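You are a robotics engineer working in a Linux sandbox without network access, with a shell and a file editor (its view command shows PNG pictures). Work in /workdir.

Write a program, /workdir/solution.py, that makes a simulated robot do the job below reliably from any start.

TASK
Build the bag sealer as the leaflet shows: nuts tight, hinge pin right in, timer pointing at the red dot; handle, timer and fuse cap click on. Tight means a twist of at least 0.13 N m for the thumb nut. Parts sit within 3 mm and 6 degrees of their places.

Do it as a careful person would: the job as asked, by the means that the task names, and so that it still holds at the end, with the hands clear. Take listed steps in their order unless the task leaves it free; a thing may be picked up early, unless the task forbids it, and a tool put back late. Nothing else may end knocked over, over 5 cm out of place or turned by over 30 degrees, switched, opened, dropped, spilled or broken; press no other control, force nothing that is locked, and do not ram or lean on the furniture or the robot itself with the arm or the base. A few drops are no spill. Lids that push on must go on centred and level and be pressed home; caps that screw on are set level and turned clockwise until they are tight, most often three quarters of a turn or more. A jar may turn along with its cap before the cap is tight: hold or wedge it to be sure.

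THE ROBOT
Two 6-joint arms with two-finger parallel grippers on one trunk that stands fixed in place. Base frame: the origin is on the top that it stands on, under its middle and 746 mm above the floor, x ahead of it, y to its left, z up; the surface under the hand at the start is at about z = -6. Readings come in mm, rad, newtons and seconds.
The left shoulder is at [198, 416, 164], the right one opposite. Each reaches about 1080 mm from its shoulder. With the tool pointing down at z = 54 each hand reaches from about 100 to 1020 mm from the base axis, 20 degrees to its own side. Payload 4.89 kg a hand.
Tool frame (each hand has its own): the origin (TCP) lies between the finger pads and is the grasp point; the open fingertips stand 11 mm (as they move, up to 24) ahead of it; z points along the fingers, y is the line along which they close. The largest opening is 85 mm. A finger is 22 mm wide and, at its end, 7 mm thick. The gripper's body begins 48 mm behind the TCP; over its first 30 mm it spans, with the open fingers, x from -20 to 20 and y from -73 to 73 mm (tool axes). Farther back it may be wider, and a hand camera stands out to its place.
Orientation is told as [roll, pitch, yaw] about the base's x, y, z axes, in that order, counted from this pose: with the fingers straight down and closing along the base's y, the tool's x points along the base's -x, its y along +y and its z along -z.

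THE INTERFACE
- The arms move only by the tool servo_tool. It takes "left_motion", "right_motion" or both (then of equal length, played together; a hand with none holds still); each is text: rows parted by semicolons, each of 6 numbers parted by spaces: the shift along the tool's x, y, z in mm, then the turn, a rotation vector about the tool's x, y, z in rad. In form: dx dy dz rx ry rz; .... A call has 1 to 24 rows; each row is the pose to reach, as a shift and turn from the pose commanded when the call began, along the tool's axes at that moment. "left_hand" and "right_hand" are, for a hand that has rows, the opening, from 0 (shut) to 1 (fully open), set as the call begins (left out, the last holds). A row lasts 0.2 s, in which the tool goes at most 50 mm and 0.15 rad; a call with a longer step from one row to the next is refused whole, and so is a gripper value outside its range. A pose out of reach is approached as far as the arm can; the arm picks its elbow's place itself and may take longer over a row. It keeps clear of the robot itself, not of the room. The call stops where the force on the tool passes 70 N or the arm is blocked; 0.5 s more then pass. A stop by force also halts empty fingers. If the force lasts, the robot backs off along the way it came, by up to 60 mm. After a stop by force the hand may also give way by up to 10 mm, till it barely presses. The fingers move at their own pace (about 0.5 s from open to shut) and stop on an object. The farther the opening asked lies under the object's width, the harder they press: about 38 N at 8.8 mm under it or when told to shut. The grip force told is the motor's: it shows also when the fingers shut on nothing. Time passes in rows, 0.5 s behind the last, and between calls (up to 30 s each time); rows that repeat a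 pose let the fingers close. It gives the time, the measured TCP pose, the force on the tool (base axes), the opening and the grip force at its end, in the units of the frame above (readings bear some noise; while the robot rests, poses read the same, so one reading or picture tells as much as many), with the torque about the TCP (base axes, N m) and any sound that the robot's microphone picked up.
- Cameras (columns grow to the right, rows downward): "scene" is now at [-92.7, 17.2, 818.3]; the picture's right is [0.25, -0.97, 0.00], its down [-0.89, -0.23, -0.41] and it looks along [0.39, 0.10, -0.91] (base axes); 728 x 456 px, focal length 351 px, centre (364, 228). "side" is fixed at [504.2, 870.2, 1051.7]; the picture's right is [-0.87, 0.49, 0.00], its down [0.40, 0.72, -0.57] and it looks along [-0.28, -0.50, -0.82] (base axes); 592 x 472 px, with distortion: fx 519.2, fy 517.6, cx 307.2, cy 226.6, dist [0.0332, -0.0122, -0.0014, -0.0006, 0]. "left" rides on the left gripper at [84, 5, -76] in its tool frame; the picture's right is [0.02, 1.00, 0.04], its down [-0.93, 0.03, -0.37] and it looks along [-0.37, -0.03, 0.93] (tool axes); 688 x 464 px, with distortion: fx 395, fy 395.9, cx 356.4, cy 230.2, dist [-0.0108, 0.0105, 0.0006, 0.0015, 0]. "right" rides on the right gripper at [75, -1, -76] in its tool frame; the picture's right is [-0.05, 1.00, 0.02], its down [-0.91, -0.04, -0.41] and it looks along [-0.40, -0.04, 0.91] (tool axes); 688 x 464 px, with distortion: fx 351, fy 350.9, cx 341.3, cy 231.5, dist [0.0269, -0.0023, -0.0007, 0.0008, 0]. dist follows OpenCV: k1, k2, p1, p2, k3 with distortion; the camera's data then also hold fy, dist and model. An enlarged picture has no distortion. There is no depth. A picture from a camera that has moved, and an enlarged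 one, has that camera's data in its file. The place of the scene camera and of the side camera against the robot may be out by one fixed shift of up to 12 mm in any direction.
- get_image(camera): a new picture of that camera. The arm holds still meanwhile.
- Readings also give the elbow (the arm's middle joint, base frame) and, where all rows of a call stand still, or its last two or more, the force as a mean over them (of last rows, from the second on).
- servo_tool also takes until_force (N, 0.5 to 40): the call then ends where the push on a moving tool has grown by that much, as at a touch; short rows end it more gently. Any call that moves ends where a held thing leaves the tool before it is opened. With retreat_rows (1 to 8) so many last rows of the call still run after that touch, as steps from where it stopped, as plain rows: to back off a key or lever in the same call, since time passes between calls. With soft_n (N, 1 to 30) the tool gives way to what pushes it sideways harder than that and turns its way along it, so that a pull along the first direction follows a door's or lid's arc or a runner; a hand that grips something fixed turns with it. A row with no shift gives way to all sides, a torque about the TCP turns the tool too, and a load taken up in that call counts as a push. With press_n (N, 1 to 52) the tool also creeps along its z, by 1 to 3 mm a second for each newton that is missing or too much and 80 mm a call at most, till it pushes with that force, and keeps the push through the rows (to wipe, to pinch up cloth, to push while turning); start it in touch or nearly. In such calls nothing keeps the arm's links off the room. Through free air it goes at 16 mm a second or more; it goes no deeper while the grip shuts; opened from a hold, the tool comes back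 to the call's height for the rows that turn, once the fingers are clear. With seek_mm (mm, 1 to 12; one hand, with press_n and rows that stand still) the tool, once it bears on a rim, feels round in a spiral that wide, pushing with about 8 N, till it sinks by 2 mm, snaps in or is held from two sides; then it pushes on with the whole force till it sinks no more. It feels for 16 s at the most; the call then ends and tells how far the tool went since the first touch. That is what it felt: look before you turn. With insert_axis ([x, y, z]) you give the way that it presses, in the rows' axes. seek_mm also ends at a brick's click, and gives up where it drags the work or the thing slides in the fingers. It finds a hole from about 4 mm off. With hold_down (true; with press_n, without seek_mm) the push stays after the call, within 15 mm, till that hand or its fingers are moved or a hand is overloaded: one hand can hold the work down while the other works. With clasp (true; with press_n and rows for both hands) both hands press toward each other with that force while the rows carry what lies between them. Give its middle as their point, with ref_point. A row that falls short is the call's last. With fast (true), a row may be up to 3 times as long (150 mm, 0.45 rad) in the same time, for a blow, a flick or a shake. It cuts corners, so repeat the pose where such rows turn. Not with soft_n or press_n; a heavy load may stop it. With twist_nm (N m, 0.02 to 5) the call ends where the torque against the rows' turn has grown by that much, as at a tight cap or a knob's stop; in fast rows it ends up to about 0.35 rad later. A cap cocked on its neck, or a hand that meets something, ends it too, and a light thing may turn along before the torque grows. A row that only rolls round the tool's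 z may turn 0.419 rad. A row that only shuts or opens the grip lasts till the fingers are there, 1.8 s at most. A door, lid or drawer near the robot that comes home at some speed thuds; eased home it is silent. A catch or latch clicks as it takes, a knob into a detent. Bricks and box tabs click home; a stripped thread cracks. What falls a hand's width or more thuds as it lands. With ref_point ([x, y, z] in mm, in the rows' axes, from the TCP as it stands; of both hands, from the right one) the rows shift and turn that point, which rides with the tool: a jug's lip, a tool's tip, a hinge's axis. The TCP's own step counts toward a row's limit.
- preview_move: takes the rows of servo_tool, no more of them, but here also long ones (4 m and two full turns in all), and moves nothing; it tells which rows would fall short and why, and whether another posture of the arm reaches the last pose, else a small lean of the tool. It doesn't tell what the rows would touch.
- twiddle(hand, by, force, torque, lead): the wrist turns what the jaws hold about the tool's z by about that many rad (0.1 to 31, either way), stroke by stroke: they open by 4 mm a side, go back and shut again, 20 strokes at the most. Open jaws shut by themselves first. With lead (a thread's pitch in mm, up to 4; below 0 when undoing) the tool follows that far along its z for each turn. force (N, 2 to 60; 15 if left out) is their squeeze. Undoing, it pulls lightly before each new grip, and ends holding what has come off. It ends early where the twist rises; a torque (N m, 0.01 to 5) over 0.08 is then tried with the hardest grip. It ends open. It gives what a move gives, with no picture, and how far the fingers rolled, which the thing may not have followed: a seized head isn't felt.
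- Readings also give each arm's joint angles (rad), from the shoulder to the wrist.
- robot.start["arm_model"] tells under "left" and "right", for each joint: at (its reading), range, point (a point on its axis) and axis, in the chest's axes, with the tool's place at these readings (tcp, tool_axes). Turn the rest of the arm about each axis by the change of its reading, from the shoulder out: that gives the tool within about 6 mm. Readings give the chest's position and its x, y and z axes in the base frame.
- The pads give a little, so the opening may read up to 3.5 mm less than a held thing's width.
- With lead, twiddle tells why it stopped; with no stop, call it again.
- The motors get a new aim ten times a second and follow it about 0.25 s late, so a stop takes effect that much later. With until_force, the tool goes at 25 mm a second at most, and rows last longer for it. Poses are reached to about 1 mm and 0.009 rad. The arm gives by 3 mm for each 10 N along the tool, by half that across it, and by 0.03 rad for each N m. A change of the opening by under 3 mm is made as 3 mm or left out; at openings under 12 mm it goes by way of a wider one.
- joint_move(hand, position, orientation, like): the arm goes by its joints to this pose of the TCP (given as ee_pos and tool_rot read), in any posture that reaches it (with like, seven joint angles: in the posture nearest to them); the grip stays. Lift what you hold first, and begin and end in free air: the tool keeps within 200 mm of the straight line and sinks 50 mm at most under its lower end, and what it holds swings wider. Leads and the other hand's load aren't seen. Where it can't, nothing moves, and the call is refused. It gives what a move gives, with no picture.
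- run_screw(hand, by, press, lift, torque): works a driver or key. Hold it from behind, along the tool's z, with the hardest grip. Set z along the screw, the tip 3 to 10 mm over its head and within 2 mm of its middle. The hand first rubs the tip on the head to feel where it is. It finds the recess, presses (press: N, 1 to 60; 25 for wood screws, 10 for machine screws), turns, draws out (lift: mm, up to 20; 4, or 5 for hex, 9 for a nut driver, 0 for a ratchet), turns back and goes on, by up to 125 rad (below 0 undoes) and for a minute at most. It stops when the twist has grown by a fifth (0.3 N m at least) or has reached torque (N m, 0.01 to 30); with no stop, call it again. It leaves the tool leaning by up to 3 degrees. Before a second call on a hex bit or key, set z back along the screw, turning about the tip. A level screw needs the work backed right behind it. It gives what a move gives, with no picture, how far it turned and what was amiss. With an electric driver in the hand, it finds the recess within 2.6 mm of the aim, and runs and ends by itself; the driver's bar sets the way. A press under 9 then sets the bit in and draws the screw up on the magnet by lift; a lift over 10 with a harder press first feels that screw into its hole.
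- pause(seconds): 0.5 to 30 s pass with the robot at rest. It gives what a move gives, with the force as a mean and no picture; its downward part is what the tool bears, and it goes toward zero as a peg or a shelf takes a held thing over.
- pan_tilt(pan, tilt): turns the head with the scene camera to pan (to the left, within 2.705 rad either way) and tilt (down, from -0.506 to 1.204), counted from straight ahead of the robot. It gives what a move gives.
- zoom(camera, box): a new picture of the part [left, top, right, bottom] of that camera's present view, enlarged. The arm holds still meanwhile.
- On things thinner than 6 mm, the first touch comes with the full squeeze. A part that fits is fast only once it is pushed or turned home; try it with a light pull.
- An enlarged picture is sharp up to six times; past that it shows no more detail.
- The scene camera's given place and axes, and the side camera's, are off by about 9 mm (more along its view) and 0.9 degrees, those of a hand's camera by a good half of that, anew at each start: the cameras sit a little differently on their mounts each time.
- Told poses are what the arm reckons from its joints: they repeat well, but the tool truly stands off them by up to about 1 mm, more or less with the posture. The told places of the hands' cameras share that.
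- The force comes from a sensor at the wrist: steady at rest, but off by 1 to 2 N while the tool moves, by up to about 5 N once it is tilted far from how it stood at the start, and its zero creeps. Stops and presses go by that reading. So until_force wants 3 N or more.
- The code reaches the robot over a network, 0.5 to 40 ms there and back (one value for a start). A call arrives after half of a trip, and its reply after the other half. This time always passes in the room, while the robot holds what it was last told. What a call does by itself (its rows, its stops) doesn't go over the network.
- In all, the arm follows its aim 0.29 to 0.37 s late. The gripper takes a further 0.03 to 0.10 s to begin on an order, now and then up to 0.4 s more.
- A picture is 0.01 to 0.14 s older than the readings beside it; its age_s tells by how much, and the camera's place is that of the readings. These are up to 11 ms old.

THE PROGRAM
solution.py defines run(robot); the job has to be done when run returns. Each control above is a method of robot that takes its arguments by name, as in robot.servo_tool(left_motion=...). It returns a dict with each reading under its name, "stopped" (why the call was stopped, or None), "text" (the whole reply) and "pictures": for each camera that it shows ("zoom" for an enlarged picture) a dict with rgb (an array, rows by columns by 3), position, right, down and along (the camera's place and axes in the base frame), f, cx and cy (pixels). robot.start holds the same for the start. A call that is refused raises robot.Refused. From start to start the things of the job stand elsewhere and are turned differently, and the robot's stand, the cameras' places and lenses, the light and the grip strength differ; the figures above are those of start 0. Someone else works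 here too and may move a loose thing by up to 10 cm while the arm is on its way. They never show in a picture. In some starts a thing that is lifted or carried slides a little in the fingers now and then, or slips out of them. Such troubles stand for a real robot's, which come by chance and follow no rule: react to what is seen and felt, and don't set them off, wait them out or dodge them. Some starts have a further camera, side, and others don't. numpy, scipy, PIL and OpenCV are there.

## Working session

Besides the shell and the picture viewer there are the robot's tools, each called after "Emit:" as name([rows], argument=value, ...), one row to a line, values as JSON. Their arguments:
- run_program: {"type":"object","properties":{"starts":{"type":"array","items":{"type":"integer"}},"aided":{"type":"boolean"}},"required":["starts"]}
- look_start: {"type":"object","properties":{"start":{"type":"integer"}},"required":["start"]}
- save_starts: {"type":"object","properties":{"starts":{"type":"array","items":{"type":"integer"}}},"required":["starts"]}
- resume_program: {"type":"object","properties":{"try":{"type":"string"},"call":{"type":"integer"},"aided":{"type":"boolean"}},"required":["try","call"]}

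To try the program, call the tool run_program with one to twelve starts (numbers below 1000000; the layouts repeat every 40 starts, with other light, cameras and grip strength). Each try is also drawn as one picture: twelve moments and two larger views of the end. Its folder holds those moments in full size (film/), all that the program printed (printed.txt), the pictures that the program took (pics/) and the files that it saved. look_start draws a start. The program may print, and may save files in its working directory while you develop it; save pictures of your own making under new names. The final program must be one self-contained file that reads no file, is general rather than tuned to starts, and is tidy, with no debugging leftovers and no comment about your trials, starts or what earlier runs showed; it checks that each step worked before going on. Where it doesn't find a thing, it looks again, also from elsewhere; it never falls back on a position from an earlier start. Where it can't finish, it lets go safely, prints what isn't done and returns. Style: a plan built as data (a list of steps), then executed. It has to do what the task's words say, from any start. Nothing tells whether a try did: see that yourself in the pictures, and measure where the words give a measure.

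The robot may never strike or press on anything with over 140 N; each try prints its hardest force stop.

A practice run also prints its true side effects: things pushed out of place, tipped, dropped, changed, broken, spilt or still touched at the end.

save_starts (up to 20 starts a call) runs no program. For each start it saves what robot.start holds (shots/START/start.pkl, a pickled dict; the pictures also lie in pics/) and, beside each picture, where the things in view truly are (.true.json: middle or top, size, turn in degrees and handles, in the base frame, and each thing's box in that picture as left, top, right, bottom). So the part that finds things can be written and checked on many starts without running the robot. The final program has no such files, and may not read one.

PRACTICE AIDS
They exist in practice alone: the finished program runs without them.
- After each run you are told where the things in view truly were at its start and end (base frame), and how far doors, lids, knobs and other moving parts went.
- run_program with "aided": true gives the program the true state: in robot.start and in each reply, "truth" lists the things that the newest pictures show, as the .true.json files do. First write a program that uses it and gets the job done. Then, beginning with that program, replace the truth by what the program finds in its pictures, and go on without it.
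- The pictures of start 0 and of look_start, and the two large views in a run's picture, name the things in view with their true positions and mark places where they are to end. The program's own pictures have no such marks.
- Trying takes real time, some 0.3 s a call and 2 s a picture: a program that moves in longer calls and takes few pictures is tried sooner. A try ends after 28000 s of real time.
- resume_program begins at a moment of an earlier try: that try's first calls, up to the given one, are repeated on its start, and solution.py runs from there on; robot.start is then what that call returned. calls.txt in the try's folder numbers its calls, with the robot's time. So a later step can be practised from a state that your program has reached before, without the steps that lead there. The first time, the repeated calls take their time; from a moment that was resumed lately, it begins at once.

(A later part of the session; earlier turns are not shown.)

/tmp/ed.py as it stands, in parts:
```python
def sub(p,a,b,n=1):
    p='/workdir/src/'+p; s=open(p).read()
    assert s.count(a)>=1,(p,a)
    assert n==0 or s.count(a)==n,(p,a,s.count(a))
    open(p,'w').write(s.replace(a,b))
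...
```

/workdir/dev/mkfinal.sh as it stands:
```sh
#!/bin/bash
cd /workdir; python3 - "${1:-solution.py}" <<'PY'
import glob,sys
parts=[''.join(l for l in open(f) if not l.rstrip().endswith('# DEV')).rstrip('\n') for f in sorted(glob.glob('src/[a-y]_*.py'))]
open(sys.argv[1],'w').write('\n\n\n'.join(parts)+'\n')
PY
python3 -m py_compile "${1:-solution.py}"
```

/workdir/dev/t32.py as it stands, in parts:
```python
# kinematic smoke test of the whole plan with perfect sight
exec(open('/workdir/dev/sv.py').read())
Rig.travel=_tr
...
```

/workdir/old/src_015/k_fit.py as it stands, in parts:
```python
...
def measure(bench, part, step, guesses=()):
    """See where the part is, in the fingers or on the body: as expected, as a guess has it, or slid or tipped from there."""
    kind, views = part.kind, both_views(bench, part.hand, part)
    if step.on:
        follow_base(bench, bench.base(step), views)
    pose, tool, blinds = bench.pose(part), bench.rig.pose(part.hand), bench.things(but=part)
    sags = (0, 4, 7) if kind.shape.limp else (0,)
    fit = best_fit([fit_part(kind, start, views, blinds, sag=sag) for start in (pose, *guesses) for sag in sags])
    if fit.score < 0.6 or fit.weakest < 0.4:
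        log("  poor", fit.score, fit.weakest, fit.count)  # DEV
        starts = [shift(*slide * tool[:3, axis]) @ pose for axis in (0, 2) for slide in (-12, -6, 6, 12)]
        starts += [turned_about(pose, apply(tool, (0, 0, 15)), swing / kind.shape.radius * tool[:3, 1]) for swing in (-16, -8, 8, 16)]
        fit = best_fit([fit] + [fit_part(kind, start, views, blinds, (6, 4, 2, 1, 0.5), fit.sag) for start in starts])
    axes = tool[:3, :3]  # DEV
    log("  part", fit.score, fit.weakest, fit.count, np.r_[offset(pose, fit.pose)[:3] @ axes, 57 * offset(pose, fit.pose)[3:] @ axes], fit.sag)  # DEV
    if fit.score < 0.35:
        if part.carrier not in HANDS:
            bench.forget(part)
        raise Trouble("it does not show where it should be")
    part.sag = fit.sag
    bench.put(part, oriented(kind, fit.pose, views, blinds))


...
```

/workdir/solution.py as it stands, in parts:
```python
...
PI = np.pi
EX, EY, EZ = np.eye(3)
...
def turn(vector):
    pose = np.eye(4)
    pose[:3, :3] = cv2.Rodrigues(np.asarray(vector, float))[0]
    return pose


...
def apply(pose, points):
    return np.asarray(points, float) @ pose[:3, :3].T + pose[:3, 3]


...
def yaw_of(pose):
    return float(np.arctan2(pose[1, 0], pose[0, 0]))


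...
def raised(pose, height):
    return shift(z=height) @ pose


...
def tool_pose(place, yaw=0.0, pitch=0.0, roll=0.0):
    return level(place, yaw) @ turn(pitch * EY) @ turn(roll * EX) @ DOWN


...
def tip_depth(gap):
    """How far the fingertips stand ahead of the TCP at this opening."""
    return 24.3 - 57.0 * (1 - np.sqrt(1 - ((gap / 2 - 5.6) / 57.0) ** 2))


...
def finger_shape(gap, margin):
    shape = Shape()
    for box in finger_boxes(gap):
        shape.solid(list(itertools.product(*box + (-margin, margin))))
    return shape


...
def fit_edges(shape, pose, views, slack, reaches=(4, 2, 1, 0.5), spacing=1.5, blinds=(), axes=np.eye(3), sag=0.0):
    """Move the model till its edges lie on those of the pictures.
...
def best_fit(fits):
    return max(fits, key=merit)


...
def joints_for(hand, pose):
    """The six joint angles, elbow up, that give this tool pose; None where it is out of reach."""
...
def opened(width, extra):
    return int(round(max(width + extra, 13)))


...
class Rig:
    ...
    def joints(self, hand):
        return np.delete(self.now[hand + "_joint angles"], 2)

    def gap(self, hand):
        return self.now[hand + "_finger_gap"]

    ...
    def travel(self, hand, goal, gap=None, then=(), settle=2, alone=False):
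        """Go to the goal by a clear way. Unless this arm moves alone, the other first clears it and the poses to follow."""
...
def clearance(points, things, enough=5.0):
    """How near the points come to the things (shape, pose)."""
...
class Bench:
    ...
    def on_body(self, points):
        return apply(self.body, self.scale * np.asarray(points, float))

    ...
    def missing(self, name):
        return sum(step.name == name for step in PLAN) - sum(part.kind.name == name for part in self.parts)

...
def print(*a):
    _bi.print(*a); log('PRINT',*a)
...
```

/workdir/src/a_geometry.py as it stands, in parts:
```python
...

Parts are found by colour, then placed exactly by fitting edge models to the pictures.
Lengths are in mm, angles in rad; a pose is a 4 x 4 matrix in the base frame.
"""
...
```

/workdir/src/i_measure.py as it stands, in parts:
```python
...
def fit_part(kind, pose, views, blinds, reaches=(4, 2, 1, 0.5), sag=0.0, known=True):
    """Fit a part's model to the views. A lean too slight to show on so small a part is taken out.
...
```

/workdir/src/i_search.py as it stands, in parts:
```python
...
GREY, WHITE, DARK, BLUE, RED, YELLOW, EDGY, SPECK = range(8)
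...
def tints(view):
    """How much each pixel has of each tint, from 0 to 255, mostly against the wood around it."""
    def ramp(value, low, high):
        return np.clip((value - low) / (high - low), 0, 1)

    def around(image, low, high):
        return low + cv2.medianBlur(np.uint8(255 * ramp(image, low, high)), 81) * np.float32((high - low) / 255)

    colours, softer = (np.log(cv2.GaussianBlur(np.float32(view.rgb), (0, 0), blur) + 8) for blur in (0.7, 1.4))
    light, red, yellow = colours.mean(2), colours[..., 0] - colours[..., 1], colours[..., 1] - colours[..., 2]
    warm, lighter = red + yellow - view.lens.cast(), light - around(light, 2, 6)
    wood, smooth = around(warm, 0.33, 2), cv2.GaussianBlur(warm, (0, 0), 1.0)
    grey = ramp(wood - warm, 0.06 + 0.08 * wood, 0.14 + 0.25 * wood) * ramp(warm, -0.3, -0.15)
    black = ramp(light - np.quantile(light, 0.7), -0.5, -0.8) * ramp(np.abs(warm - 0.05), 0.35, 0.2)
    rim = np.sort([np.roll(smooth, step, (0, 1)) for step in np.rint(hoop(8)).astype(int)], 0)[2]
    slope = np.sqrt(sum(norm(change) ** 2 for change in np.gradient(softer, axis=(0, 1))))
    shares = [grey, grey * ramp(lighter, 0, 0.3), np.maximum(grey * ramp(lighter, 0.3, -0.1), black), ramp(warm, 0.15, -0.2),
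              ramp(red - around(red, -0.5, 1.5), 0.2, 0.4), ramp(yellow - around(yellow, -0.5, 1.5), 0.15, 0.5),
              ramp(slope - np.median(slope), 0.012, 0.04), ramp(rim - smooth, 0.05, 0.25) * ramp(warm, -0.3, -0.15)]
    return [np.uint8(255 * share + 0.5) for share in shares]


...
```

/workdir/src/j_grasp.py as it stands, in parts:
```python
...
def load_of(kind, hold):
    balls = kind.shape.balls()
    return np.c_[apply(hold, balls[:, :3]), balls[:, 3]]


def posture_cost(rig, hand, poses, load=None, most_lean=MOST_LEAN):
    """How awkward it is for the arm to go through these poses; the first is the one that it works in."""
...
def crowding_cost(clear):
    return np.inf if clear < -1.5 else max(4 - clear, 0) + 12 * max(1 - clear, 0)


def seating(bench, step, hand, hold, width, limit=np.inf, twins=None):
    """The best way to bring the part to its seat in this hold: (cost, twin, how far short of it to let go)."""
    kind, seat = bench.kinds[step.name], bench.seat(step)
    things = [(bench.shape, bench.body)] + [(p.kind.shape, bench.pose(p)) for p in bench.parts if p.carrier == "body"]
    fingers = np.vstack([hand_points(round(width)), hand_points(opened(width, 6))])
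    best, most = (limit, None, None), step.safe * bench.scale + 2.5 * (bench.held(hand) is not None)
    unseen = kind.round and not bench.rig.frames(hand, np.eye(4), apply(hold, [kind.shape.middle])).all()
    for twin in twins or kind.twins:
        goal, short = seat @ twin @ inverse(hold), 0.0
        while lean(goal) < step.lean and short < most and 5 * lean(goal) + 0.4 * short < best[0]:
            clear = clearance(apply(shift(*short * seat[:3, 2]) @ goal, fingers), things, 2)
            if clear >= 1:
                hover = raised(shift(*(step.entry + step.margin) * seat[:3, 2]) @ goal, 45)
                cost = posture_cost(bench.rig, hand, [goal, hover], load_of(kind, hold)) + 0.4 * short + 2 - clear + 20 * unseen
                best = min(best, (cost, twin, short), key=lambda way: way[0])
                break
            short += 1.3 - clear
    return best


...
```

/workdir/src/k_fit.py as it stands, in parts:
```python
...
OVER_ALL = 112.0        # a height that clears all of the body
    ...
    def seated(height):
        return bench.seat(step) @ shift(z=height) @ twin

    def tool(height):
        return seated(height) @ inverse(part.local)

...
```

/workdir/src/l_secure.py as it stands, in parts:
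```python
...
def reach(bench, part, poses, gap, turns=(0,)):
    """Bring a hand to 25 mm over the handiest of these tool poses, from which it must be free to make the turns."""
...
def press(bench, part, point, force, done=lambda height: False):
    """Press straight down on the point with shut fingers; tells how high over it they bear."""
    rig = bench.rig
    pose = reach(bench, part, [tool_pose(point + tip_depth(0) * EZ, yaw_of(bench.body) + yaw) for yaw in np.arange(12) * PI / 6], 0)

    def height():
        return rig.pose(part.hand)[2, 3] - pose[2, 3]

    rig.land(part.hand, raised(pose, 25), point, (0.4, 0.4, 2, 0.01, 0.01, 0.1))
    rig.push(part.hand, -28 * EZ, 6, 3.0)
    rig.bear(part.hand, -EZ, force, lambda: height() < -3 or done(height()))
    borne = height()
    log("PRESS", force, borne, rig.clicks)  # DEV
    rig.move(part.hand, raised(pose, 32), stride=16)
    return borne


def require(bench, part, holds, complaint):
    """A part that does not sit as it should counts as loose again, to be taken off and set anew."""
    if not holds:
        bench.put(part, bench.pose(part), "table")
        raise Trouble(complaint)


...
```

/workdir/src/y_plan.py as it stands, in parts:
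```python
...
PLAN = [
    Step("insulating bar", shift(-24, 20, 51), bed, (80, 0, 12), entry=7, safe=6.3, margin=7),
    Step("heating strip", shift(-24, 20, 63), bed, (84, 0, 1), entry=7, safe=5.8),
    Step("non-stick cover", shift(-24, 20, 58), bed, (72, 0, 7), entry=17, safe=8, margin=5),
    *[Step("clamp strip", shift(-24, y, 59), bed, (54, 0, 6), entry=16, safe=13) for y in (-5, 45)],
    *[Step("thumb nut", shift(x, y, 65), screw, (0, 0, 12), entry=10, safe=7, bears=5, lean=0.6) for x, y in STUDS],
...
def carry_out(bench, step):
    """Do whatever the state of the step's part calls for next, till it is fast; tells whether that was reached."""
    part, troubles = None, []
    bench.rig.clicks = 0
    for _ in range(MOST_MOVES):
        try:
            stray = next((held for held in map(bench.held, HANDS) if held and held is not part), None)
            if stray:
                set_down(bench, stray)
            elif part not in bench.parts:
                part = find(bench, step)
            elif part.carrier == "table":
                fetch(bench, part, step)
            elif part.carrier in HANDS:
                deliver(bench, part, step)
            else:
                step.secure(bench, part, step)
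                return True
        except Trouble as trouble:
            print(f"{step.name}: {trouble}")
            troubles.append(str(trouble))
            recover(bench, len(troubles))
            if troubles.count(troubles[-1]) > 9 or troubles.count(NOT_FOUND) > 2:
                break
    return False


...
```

```bash
cd /workdir; grep -l "Traceback\|Error" runs/01[5-9]*/printed.txt runs/02*/printed.txt; python3 - <<'EOF'
import sys; sys.path.insert(0,'/workdir/dev')
from ed import *
sub('y_plan.py','''    except Trouble as trouble:
        print(trouble)
''','''    except Exception as trouble:        # whatever ends the work, the hands are cleared
        print(f"Stopped: {trouble}")
''',1)
sub('j_grasp.py','''                cost = posture_cost(bench.rig, hand, [goal, hover], load_of(kind, hold)) + 0.4 * short + 2 - clear + 20 * unseen
                best = min(best, (cost, twin, short), key=lambda way: way[0])
''','''                cost = posture_cost(bench.rig, hand, [goal, hover], load_of(kind, hold)) + 0.4 * short + 2 - clear
                best = min(best, (cost + 20 * unseen, twin, short), key=lambda way: way[0])
''',1)
sub('i_search.py','''    shares = [grey, grey * ramp(lighter, 0, 0.3), np.maximum(grey * ramp(lighter, 0.3, -0.1), black), ramp(warm, 0.15, -0.2),
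              ramp(red - around(red, -0.5, 1.5), 0.2, 0.4), ramp(yellow - around(yellow, -0.5, 1.5), 0.15, 0.5),
              ramp(slope - np.median(slope), 0.012, 0.04), ramp(rim - smooth, 0.05, 0.25) * ramp(warm, -0.3, -0.15)]
    return [np.uint8(255 * share + 0.5) for share in shares]
''','''    shares = {
        GREY: grey,
        WHITE: grey * ramp(lighter, 0, 0.3),
        DARK: np.maximum(grey * ramp(lighter, 0.3, -0.1), black),
        BLUE: ramp(warm, 0.15, -0.2),
        RED: ramp(red - around(red, -0.5, 1.5), 0.2, 0.4),
        YELLOW: ramp(yellow - around(yellow, -0.5, 1.5), 0.15, 0.5),
        EDGY: ramp(slope - np.median(slope), 0.012, 0.04),
        SPECK: ramp(rim - smooth, 0.05, 0.25) * ramp(warm, -0.3, -0.15),
    }
    return {tint: np.uint8(255 * share + 0.5) for tint, share in shares.items()}
''',1)
sub('a_geometry.py','''Parts are found by colour, then placed exactly by fitting edge models to the pictures.
''','''The steps are listed in PLAN, near the end. Parts are found by colour, then placed exactly by fitting edge models
to the pictures; each step is checked by sight, force or sound before the next begins.
''',1)
EOF
dev/mkfinal.sh; awk 'length>130 {print FILENAME": "FNR": "length}' solution.py; cd dev; timeout 550 python3 -u t32.py 0 1 012_start133 011_start11 2>&1 | uniq | head -20; tail -40 ../solution.py
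```

```text
solution.py: 1433: 131
solution.py: 1446: 135
solution.py: 1730: 131
solution.py: 1762: 133
solution.py: 1931: 134
solution.py: 2074: 134
solution.py: 2209: 131
solution.py: 2263: 134
solution.py: 2279: 132
solution.py: 2308: 138
solution.py: 2317: 132
012_start133 ok:1/34 ok:1/26 ok:1/51 ok:1/27 ok:1/21 ok:2/31 ok:2/29 ok:3/32 ok:6/43 ok:14/34 ok:7/59 ok:4/56 ok:2/57 ok:3/63 ok:4/44
011_start11 ok:0/31 ok:1/34 ok:1/59 ok:0/21 ok:1/30 ok:1/32 ok:2/28 ok:1/27 ok:2/33 ok:2/32 ok:1/37 ok:1/32 ok:4/61 ok:2/62 ok:1/50
            elif part not in bench.parts:
                part = find(bench, step)
            elif part.carrier == "table":
                fetch(bench, part, step)
            elif part.carrier in HANDS:
                deliver(bench, part, step)
            else:
                step.secure(bench, part, step)
                return True
        except Trouble as trouble:
            print(f"{step.name}: {trouble}")
            troubles.append(str(trouble))
            recover(bench, len(troubles))
            if troubles.count(troubles[-1]) > 9 or troubles.count(NOT_FOUND) > 2:
                break
    return False


def clear_hands(rig, bench):
    """Lay down whatever is still held, and take both hands away from the work."""
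    for hand in HANDS:
        with suppress(Trouble):
            if bench and bench.held(hand):
                set_down(bench, bench.held(hand))
        with suppress(Trouble):
            rig.withdraw(hand)


def run(robot):
    rig, bench, steps = Rig(robot), None, list(PLAN)
    try:
        bench = set_up(rig)
        search(bench, LOOKS)
        bench.boards.append(rig.clutter)
        while steps and carry_out(bench, steps[0]):
            steps.pop(0)
    except Exception as trouble:        # whatever ends the work, the hands are cleared
        print(f"Stopped: {trouble}")
    clear_hands(rig, bench)
    print("Not done: " + ", ".join(step.name for step in steps) if steps else "The bag sealer is built.")
```

```bash
cd /workdir; awk 'length>130 {print FNR": "$0}' solution.py; grep -n "#" solution.py | grep -v "# -----" | sed 's/.*#/#/' | tr '\n' ' '; echo; sed -n 1,127p src/b_shapes.py | grep -n '"""'
```

```text
1433:     fit = best_fit([fit_part(kind, pose, views, blinds, sag=sag) for pose in poses for sag in (0, 4, 7)[:1 + 2 * kind.shape.limp]])
1446:     return fit_edges(kind.shape, fit.pose, views, (0.7, 0.7, 0.7, 0.005, 0.005, 0.005), (1, 0.5, 0.35), 1.2, blinds, sag=fit.sag).score
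1730:         across = [sample(np.tensordot(np.float32(heading(yaw)[:2]), changes, 1), 2 * apply(turn(yaw * EZ), cells)[..., 1::-1] + 84)
1762:     if shown and new and fit.score > 0.43 and aside < 14 and bench.height - 3.5 < low < hint[2, 3] + 22 and bench.missing(kind.name):
1931:         options.append((cost + crowding_cost(clearance(points, things)) + min(crowding_cost(clearance(points, ledges)), 30), opening))
2074:     blinds, bulk = [(finger_shape(rig.gap(hand), 0), poses[0]), (bench.shape, bench.body)], rig.bulk(hand, joints_for(hand, poses[0]))
2209:     rig.travel(hand, raised(tool(hover), max(bench.on_body(OVER_ALL * EZ)[2] - seated(hover)[2, 3], 20)), then=[tool(0)], settle=0)
2263:             options.append((cost + 3 * np.abs(joints_for(hand, pose) - rig.joints(hand)).max() + 4 * (hand != part.hand), hand, work))
2279:     pose = reach(bench, part, [tool_pose(point + tip_depth(0) * EZ, yaw_of(bench.body) + yaw) for yaw in np.arange(12) * PI / 6], 0)
2308:         require(bench, part, aside < 3 and (high < 3 or not part.kind.shape.limp), f"it lies {aside:.1f} mm aside and {high:.1f} mm high")
2317:     pose = reach(bench, part, [tool_pose(place, yaw) for yaw in np.arange(24) * PI / 12], opened(width, 10), np.linspace(0, 2.7, 7))
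# how warm the grey fingers have looked in its pictures # marks on one edge err alike, so all together count as about so many at most # the share of the model's edges that the pictures show # the edge points in sight # by how much the ends of a limp part hang lower than its middle # the score of the edges that fix the least certain direction # All sizes are those of a 300 mm body; the pictures tell by how much the real set is smaller or larger. # the right arm's; the left arm is its mirror image # the arm makes no smaller step along any base axis # readings # pictures # clearance # moves # of the tool, in the part's frame # the turns of its own frame that leave it the same # the places where it meets the body, to be looked at closely # how far under its width the fingers are told to go # of the fingers along a long part, with their costs # its pose on what carries it # "table" while it lies loose, a hand, or "body" once it is fitted # the hand that works on it on the body # how often it was to be seated in the present grip # tool poses in which the fingers have been at it before # by kind, where a part went missing # kinds and the places where they were looked for closely since then # balls round the places where parts were first found # the boards' edges, where they were seen beside small parts # the table, a board on it, the rails on a board # How the kinds look from above, the plainest first: at what height, in which turns, and where tints are there or wanting. # lest they hide what lies on them # of the tool: at work, and in free air # the part in the tool's frame # so flat a part is taken with the fingertips on its support # one camera alone does not tell the distance # a height that clears all of the body # else it is caught, as a nut by its thread # N m; the task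 asks for 0.13 at least # for one step # the part's pose on the body, or on the part named by on; it goes in against its z axis # what makes it fast and checks it, once it is let go # where it may be pressed # at this height over its seat it first meets what takes it # up to this height it may be let go # at this height it stops unless it is pushed or turned # how far over the entry it is lined up # N with which it is pushed on while in the fingers # how far it is slid along the body, up to a stop # of the tool that sets it in # whatever ends the work, the hands are cleared 
4:    """Points on a circle, and the directions from its centre to them."""
12:    """Which points lie behind one of the convex solids, seen from the eye."""
27:    """The points of a limp part that hangs down by sag at 67 mm to both sides of its middle."""
34:    """Edges and convex solids of a thing, in its own frame."""
55:        """A convex section (y, z) drawn out along x."""
69:        """A convex profile (radius, z) turned about an upright axis."""
98:        """About how far the points, given in the shape's frame, are outside its solids."""
102:        """A row of balls (x, y, z, radius) that covers the shape."""
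109:        """Points on all edges and outlines as seen from the eye, and their directions."""
```

```bash
cd /workdir; python3 - <<'EOF'
import sys; sys.path.insert(0,'/workdir/dev')
from ed import *
sub('i_measure.py','''    fit = best_fit([fit_part(kind, pose, views, blinds, sag=sag) for pose in poses for sag in (0, 4, 7)[:1 + 2 * kind.shape.limp]])
''','''    sags = (0, 4, 7) if kind.shape.limp else (0,)
    fit = best_fit([fit_part(kind, pose, views, blinds, sag=sag) for pose in poses for sag in sags])
''',1)
sub('i_measure.py','''    return fit_edges(kind.shape, fit.pose, views, (0.7, 0.7, 0.7, 0.005, 0.005, 0.005), (1, 0.5, 0.35), 1.2, blinds, sag=fit.sag).score
''','''    slack = 0.7, 0.7, 0.7, 0.005, 0.005, 0.005
    return fit_edges(kind.shape, fit.pose, views, slack, (1, 0.5, 0.35), 1.2, blinds, sag=fit.sag).score
''',1)
sub('i_search.py','''changes, 1), 2 * apply(turn(yaw * EZ), cells)[..., 1::-1] + 84)
                  for yaw in yaws]''','''changes, 1),
                         2 * apply(turn(yaw * EZ), cells)[..., 1::-1] + 84) for yaw in yaws]''',1)
sub('i_search.py','''    if shown and new and fit.score > 0.43 and aside < 14 and bench.height - 3.5 < low < hint[2, 3] + 22 and bench.missing(kind.name):
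''','''    at_hint = aside < 14 and bench.height - 3.5 < low < hint[2, 3] + 22
    if shown and new and at_hint and fit.score > 0.43 and bench.missing(kind.name):
''',1)
sub('j_grasp.py','''        options.append((cost + crowding_cost(clearance(points, things)) + min(crowding_cost(clearance(points, ledges)), 30), opening))
''','''        crowding = crowding_cost(clearance(points, things)) + min(crowding_cost(clearance(points, ledges)), 30)
        options.append((cost + crowding, opening))
''',1)
sub('k_fit.py','''    blinds, bulk = [(finger_shape(rig.gap(hand), 0), poses[0]), (bench.shape, bench.body)], rig.bulk(hand, joints_for(hand, poses[0]))
''','''    blinds = [(finger_shape(rig.gap(hand), 0), poses[0]), (bench.shape, bench.body)]
    bulk = rig.bulk(hand, joints_for(hand, poses[0]))
''',1)
sub('k_fit.py','''    rig.travel(hand, raised(tool(hover), max(bench.on_body(OVER_ALL * EZ)[2] - seated(hover)[2, 3], 20)), then=[tool(0)], settle=0)
''','''    over_all = raised(tool(hover), max(bench.on_body(OVER_ALL * EZ)[2] - seated(hover)[2, 3], 20))
    rig.travel(hand, over_all, then=[tool(0)], settle=0)
''',1)
sub('l_secure.py','''            options.append((cost + 3 * np.abs(joints_for(hand, pose) - rig.joints(hand)).max() + 4 * (hand != part.hand), hand, work))
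''','''            effort = np.abs(joints_for(hand, pose) - rig.joints(hand)).max()
            options.append((cost + 3 * effort + 4 * (hand != part.hand), hand, work))
''',1)
sub('l_secure.py','''    rig = bench.rig
    pose = reach(bench, part, [tool_pose(point + tip_depth(0) * EZ, yaw_of(bench.body) + yaw) for yaw in np.arange(12) * PI / 6], 0)
''','''    rig, yaws = bench.rig, yaw_of(bench.body) + np.arange(12) * PI / 6
    pose = reach(bench, part, [tool_pose(point + tip_depth(0) * EZ, yaw) for yaw in yaws], 0)
''',1)
sub('l_secure.py','''        require(bench, part, aside < 3 and (high < 3 or not part.kind.shape.limp), f"it lies {aside:.1f} mm aside and {high:.1f} mm high")
''','''        flat = high < 3 or not part.kind.shape.limp
        require(bench, part, aside < 3 and flat, f"it lies {aside:.1f} mm aside and {high:.1f} mm high")
''',1)
sub('l_secure.py','''    pose = reach(bench, part, [tool_pose(place, yaw) for yaw in np.arange(24) * PI / 12], opened(width, 10), np.linspace(0, 2.7, 7))
''','''    poses = [tool_pose(place, yaw) for yaw in np.arange(24) * PI / 12]
    pose = reach(bench, part, poses, opened(width, 10), np.linspace(0, 2.7, 7))
''',1)
EOF
dev/mkfinal.sh; awk 'length>130' solution.py | wc -l; grep -c "DEV" solution.py; python3 -c "
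import importlib.util as u; s=u.spec_from_file_location('solution','/workdir/solution.py'); m=u.module_from_spec(s); import sys; sys.modules['solution']=m; s.loader.exec_module(m); print(len(m.PLAN))"; md5sum solution.py; cp solution.py old/final_a.py; rm -rf runs/023_*
```

```text
0
0
15
2ef6bb5208874eef19bbfb29d8e392ed  solution.py
```

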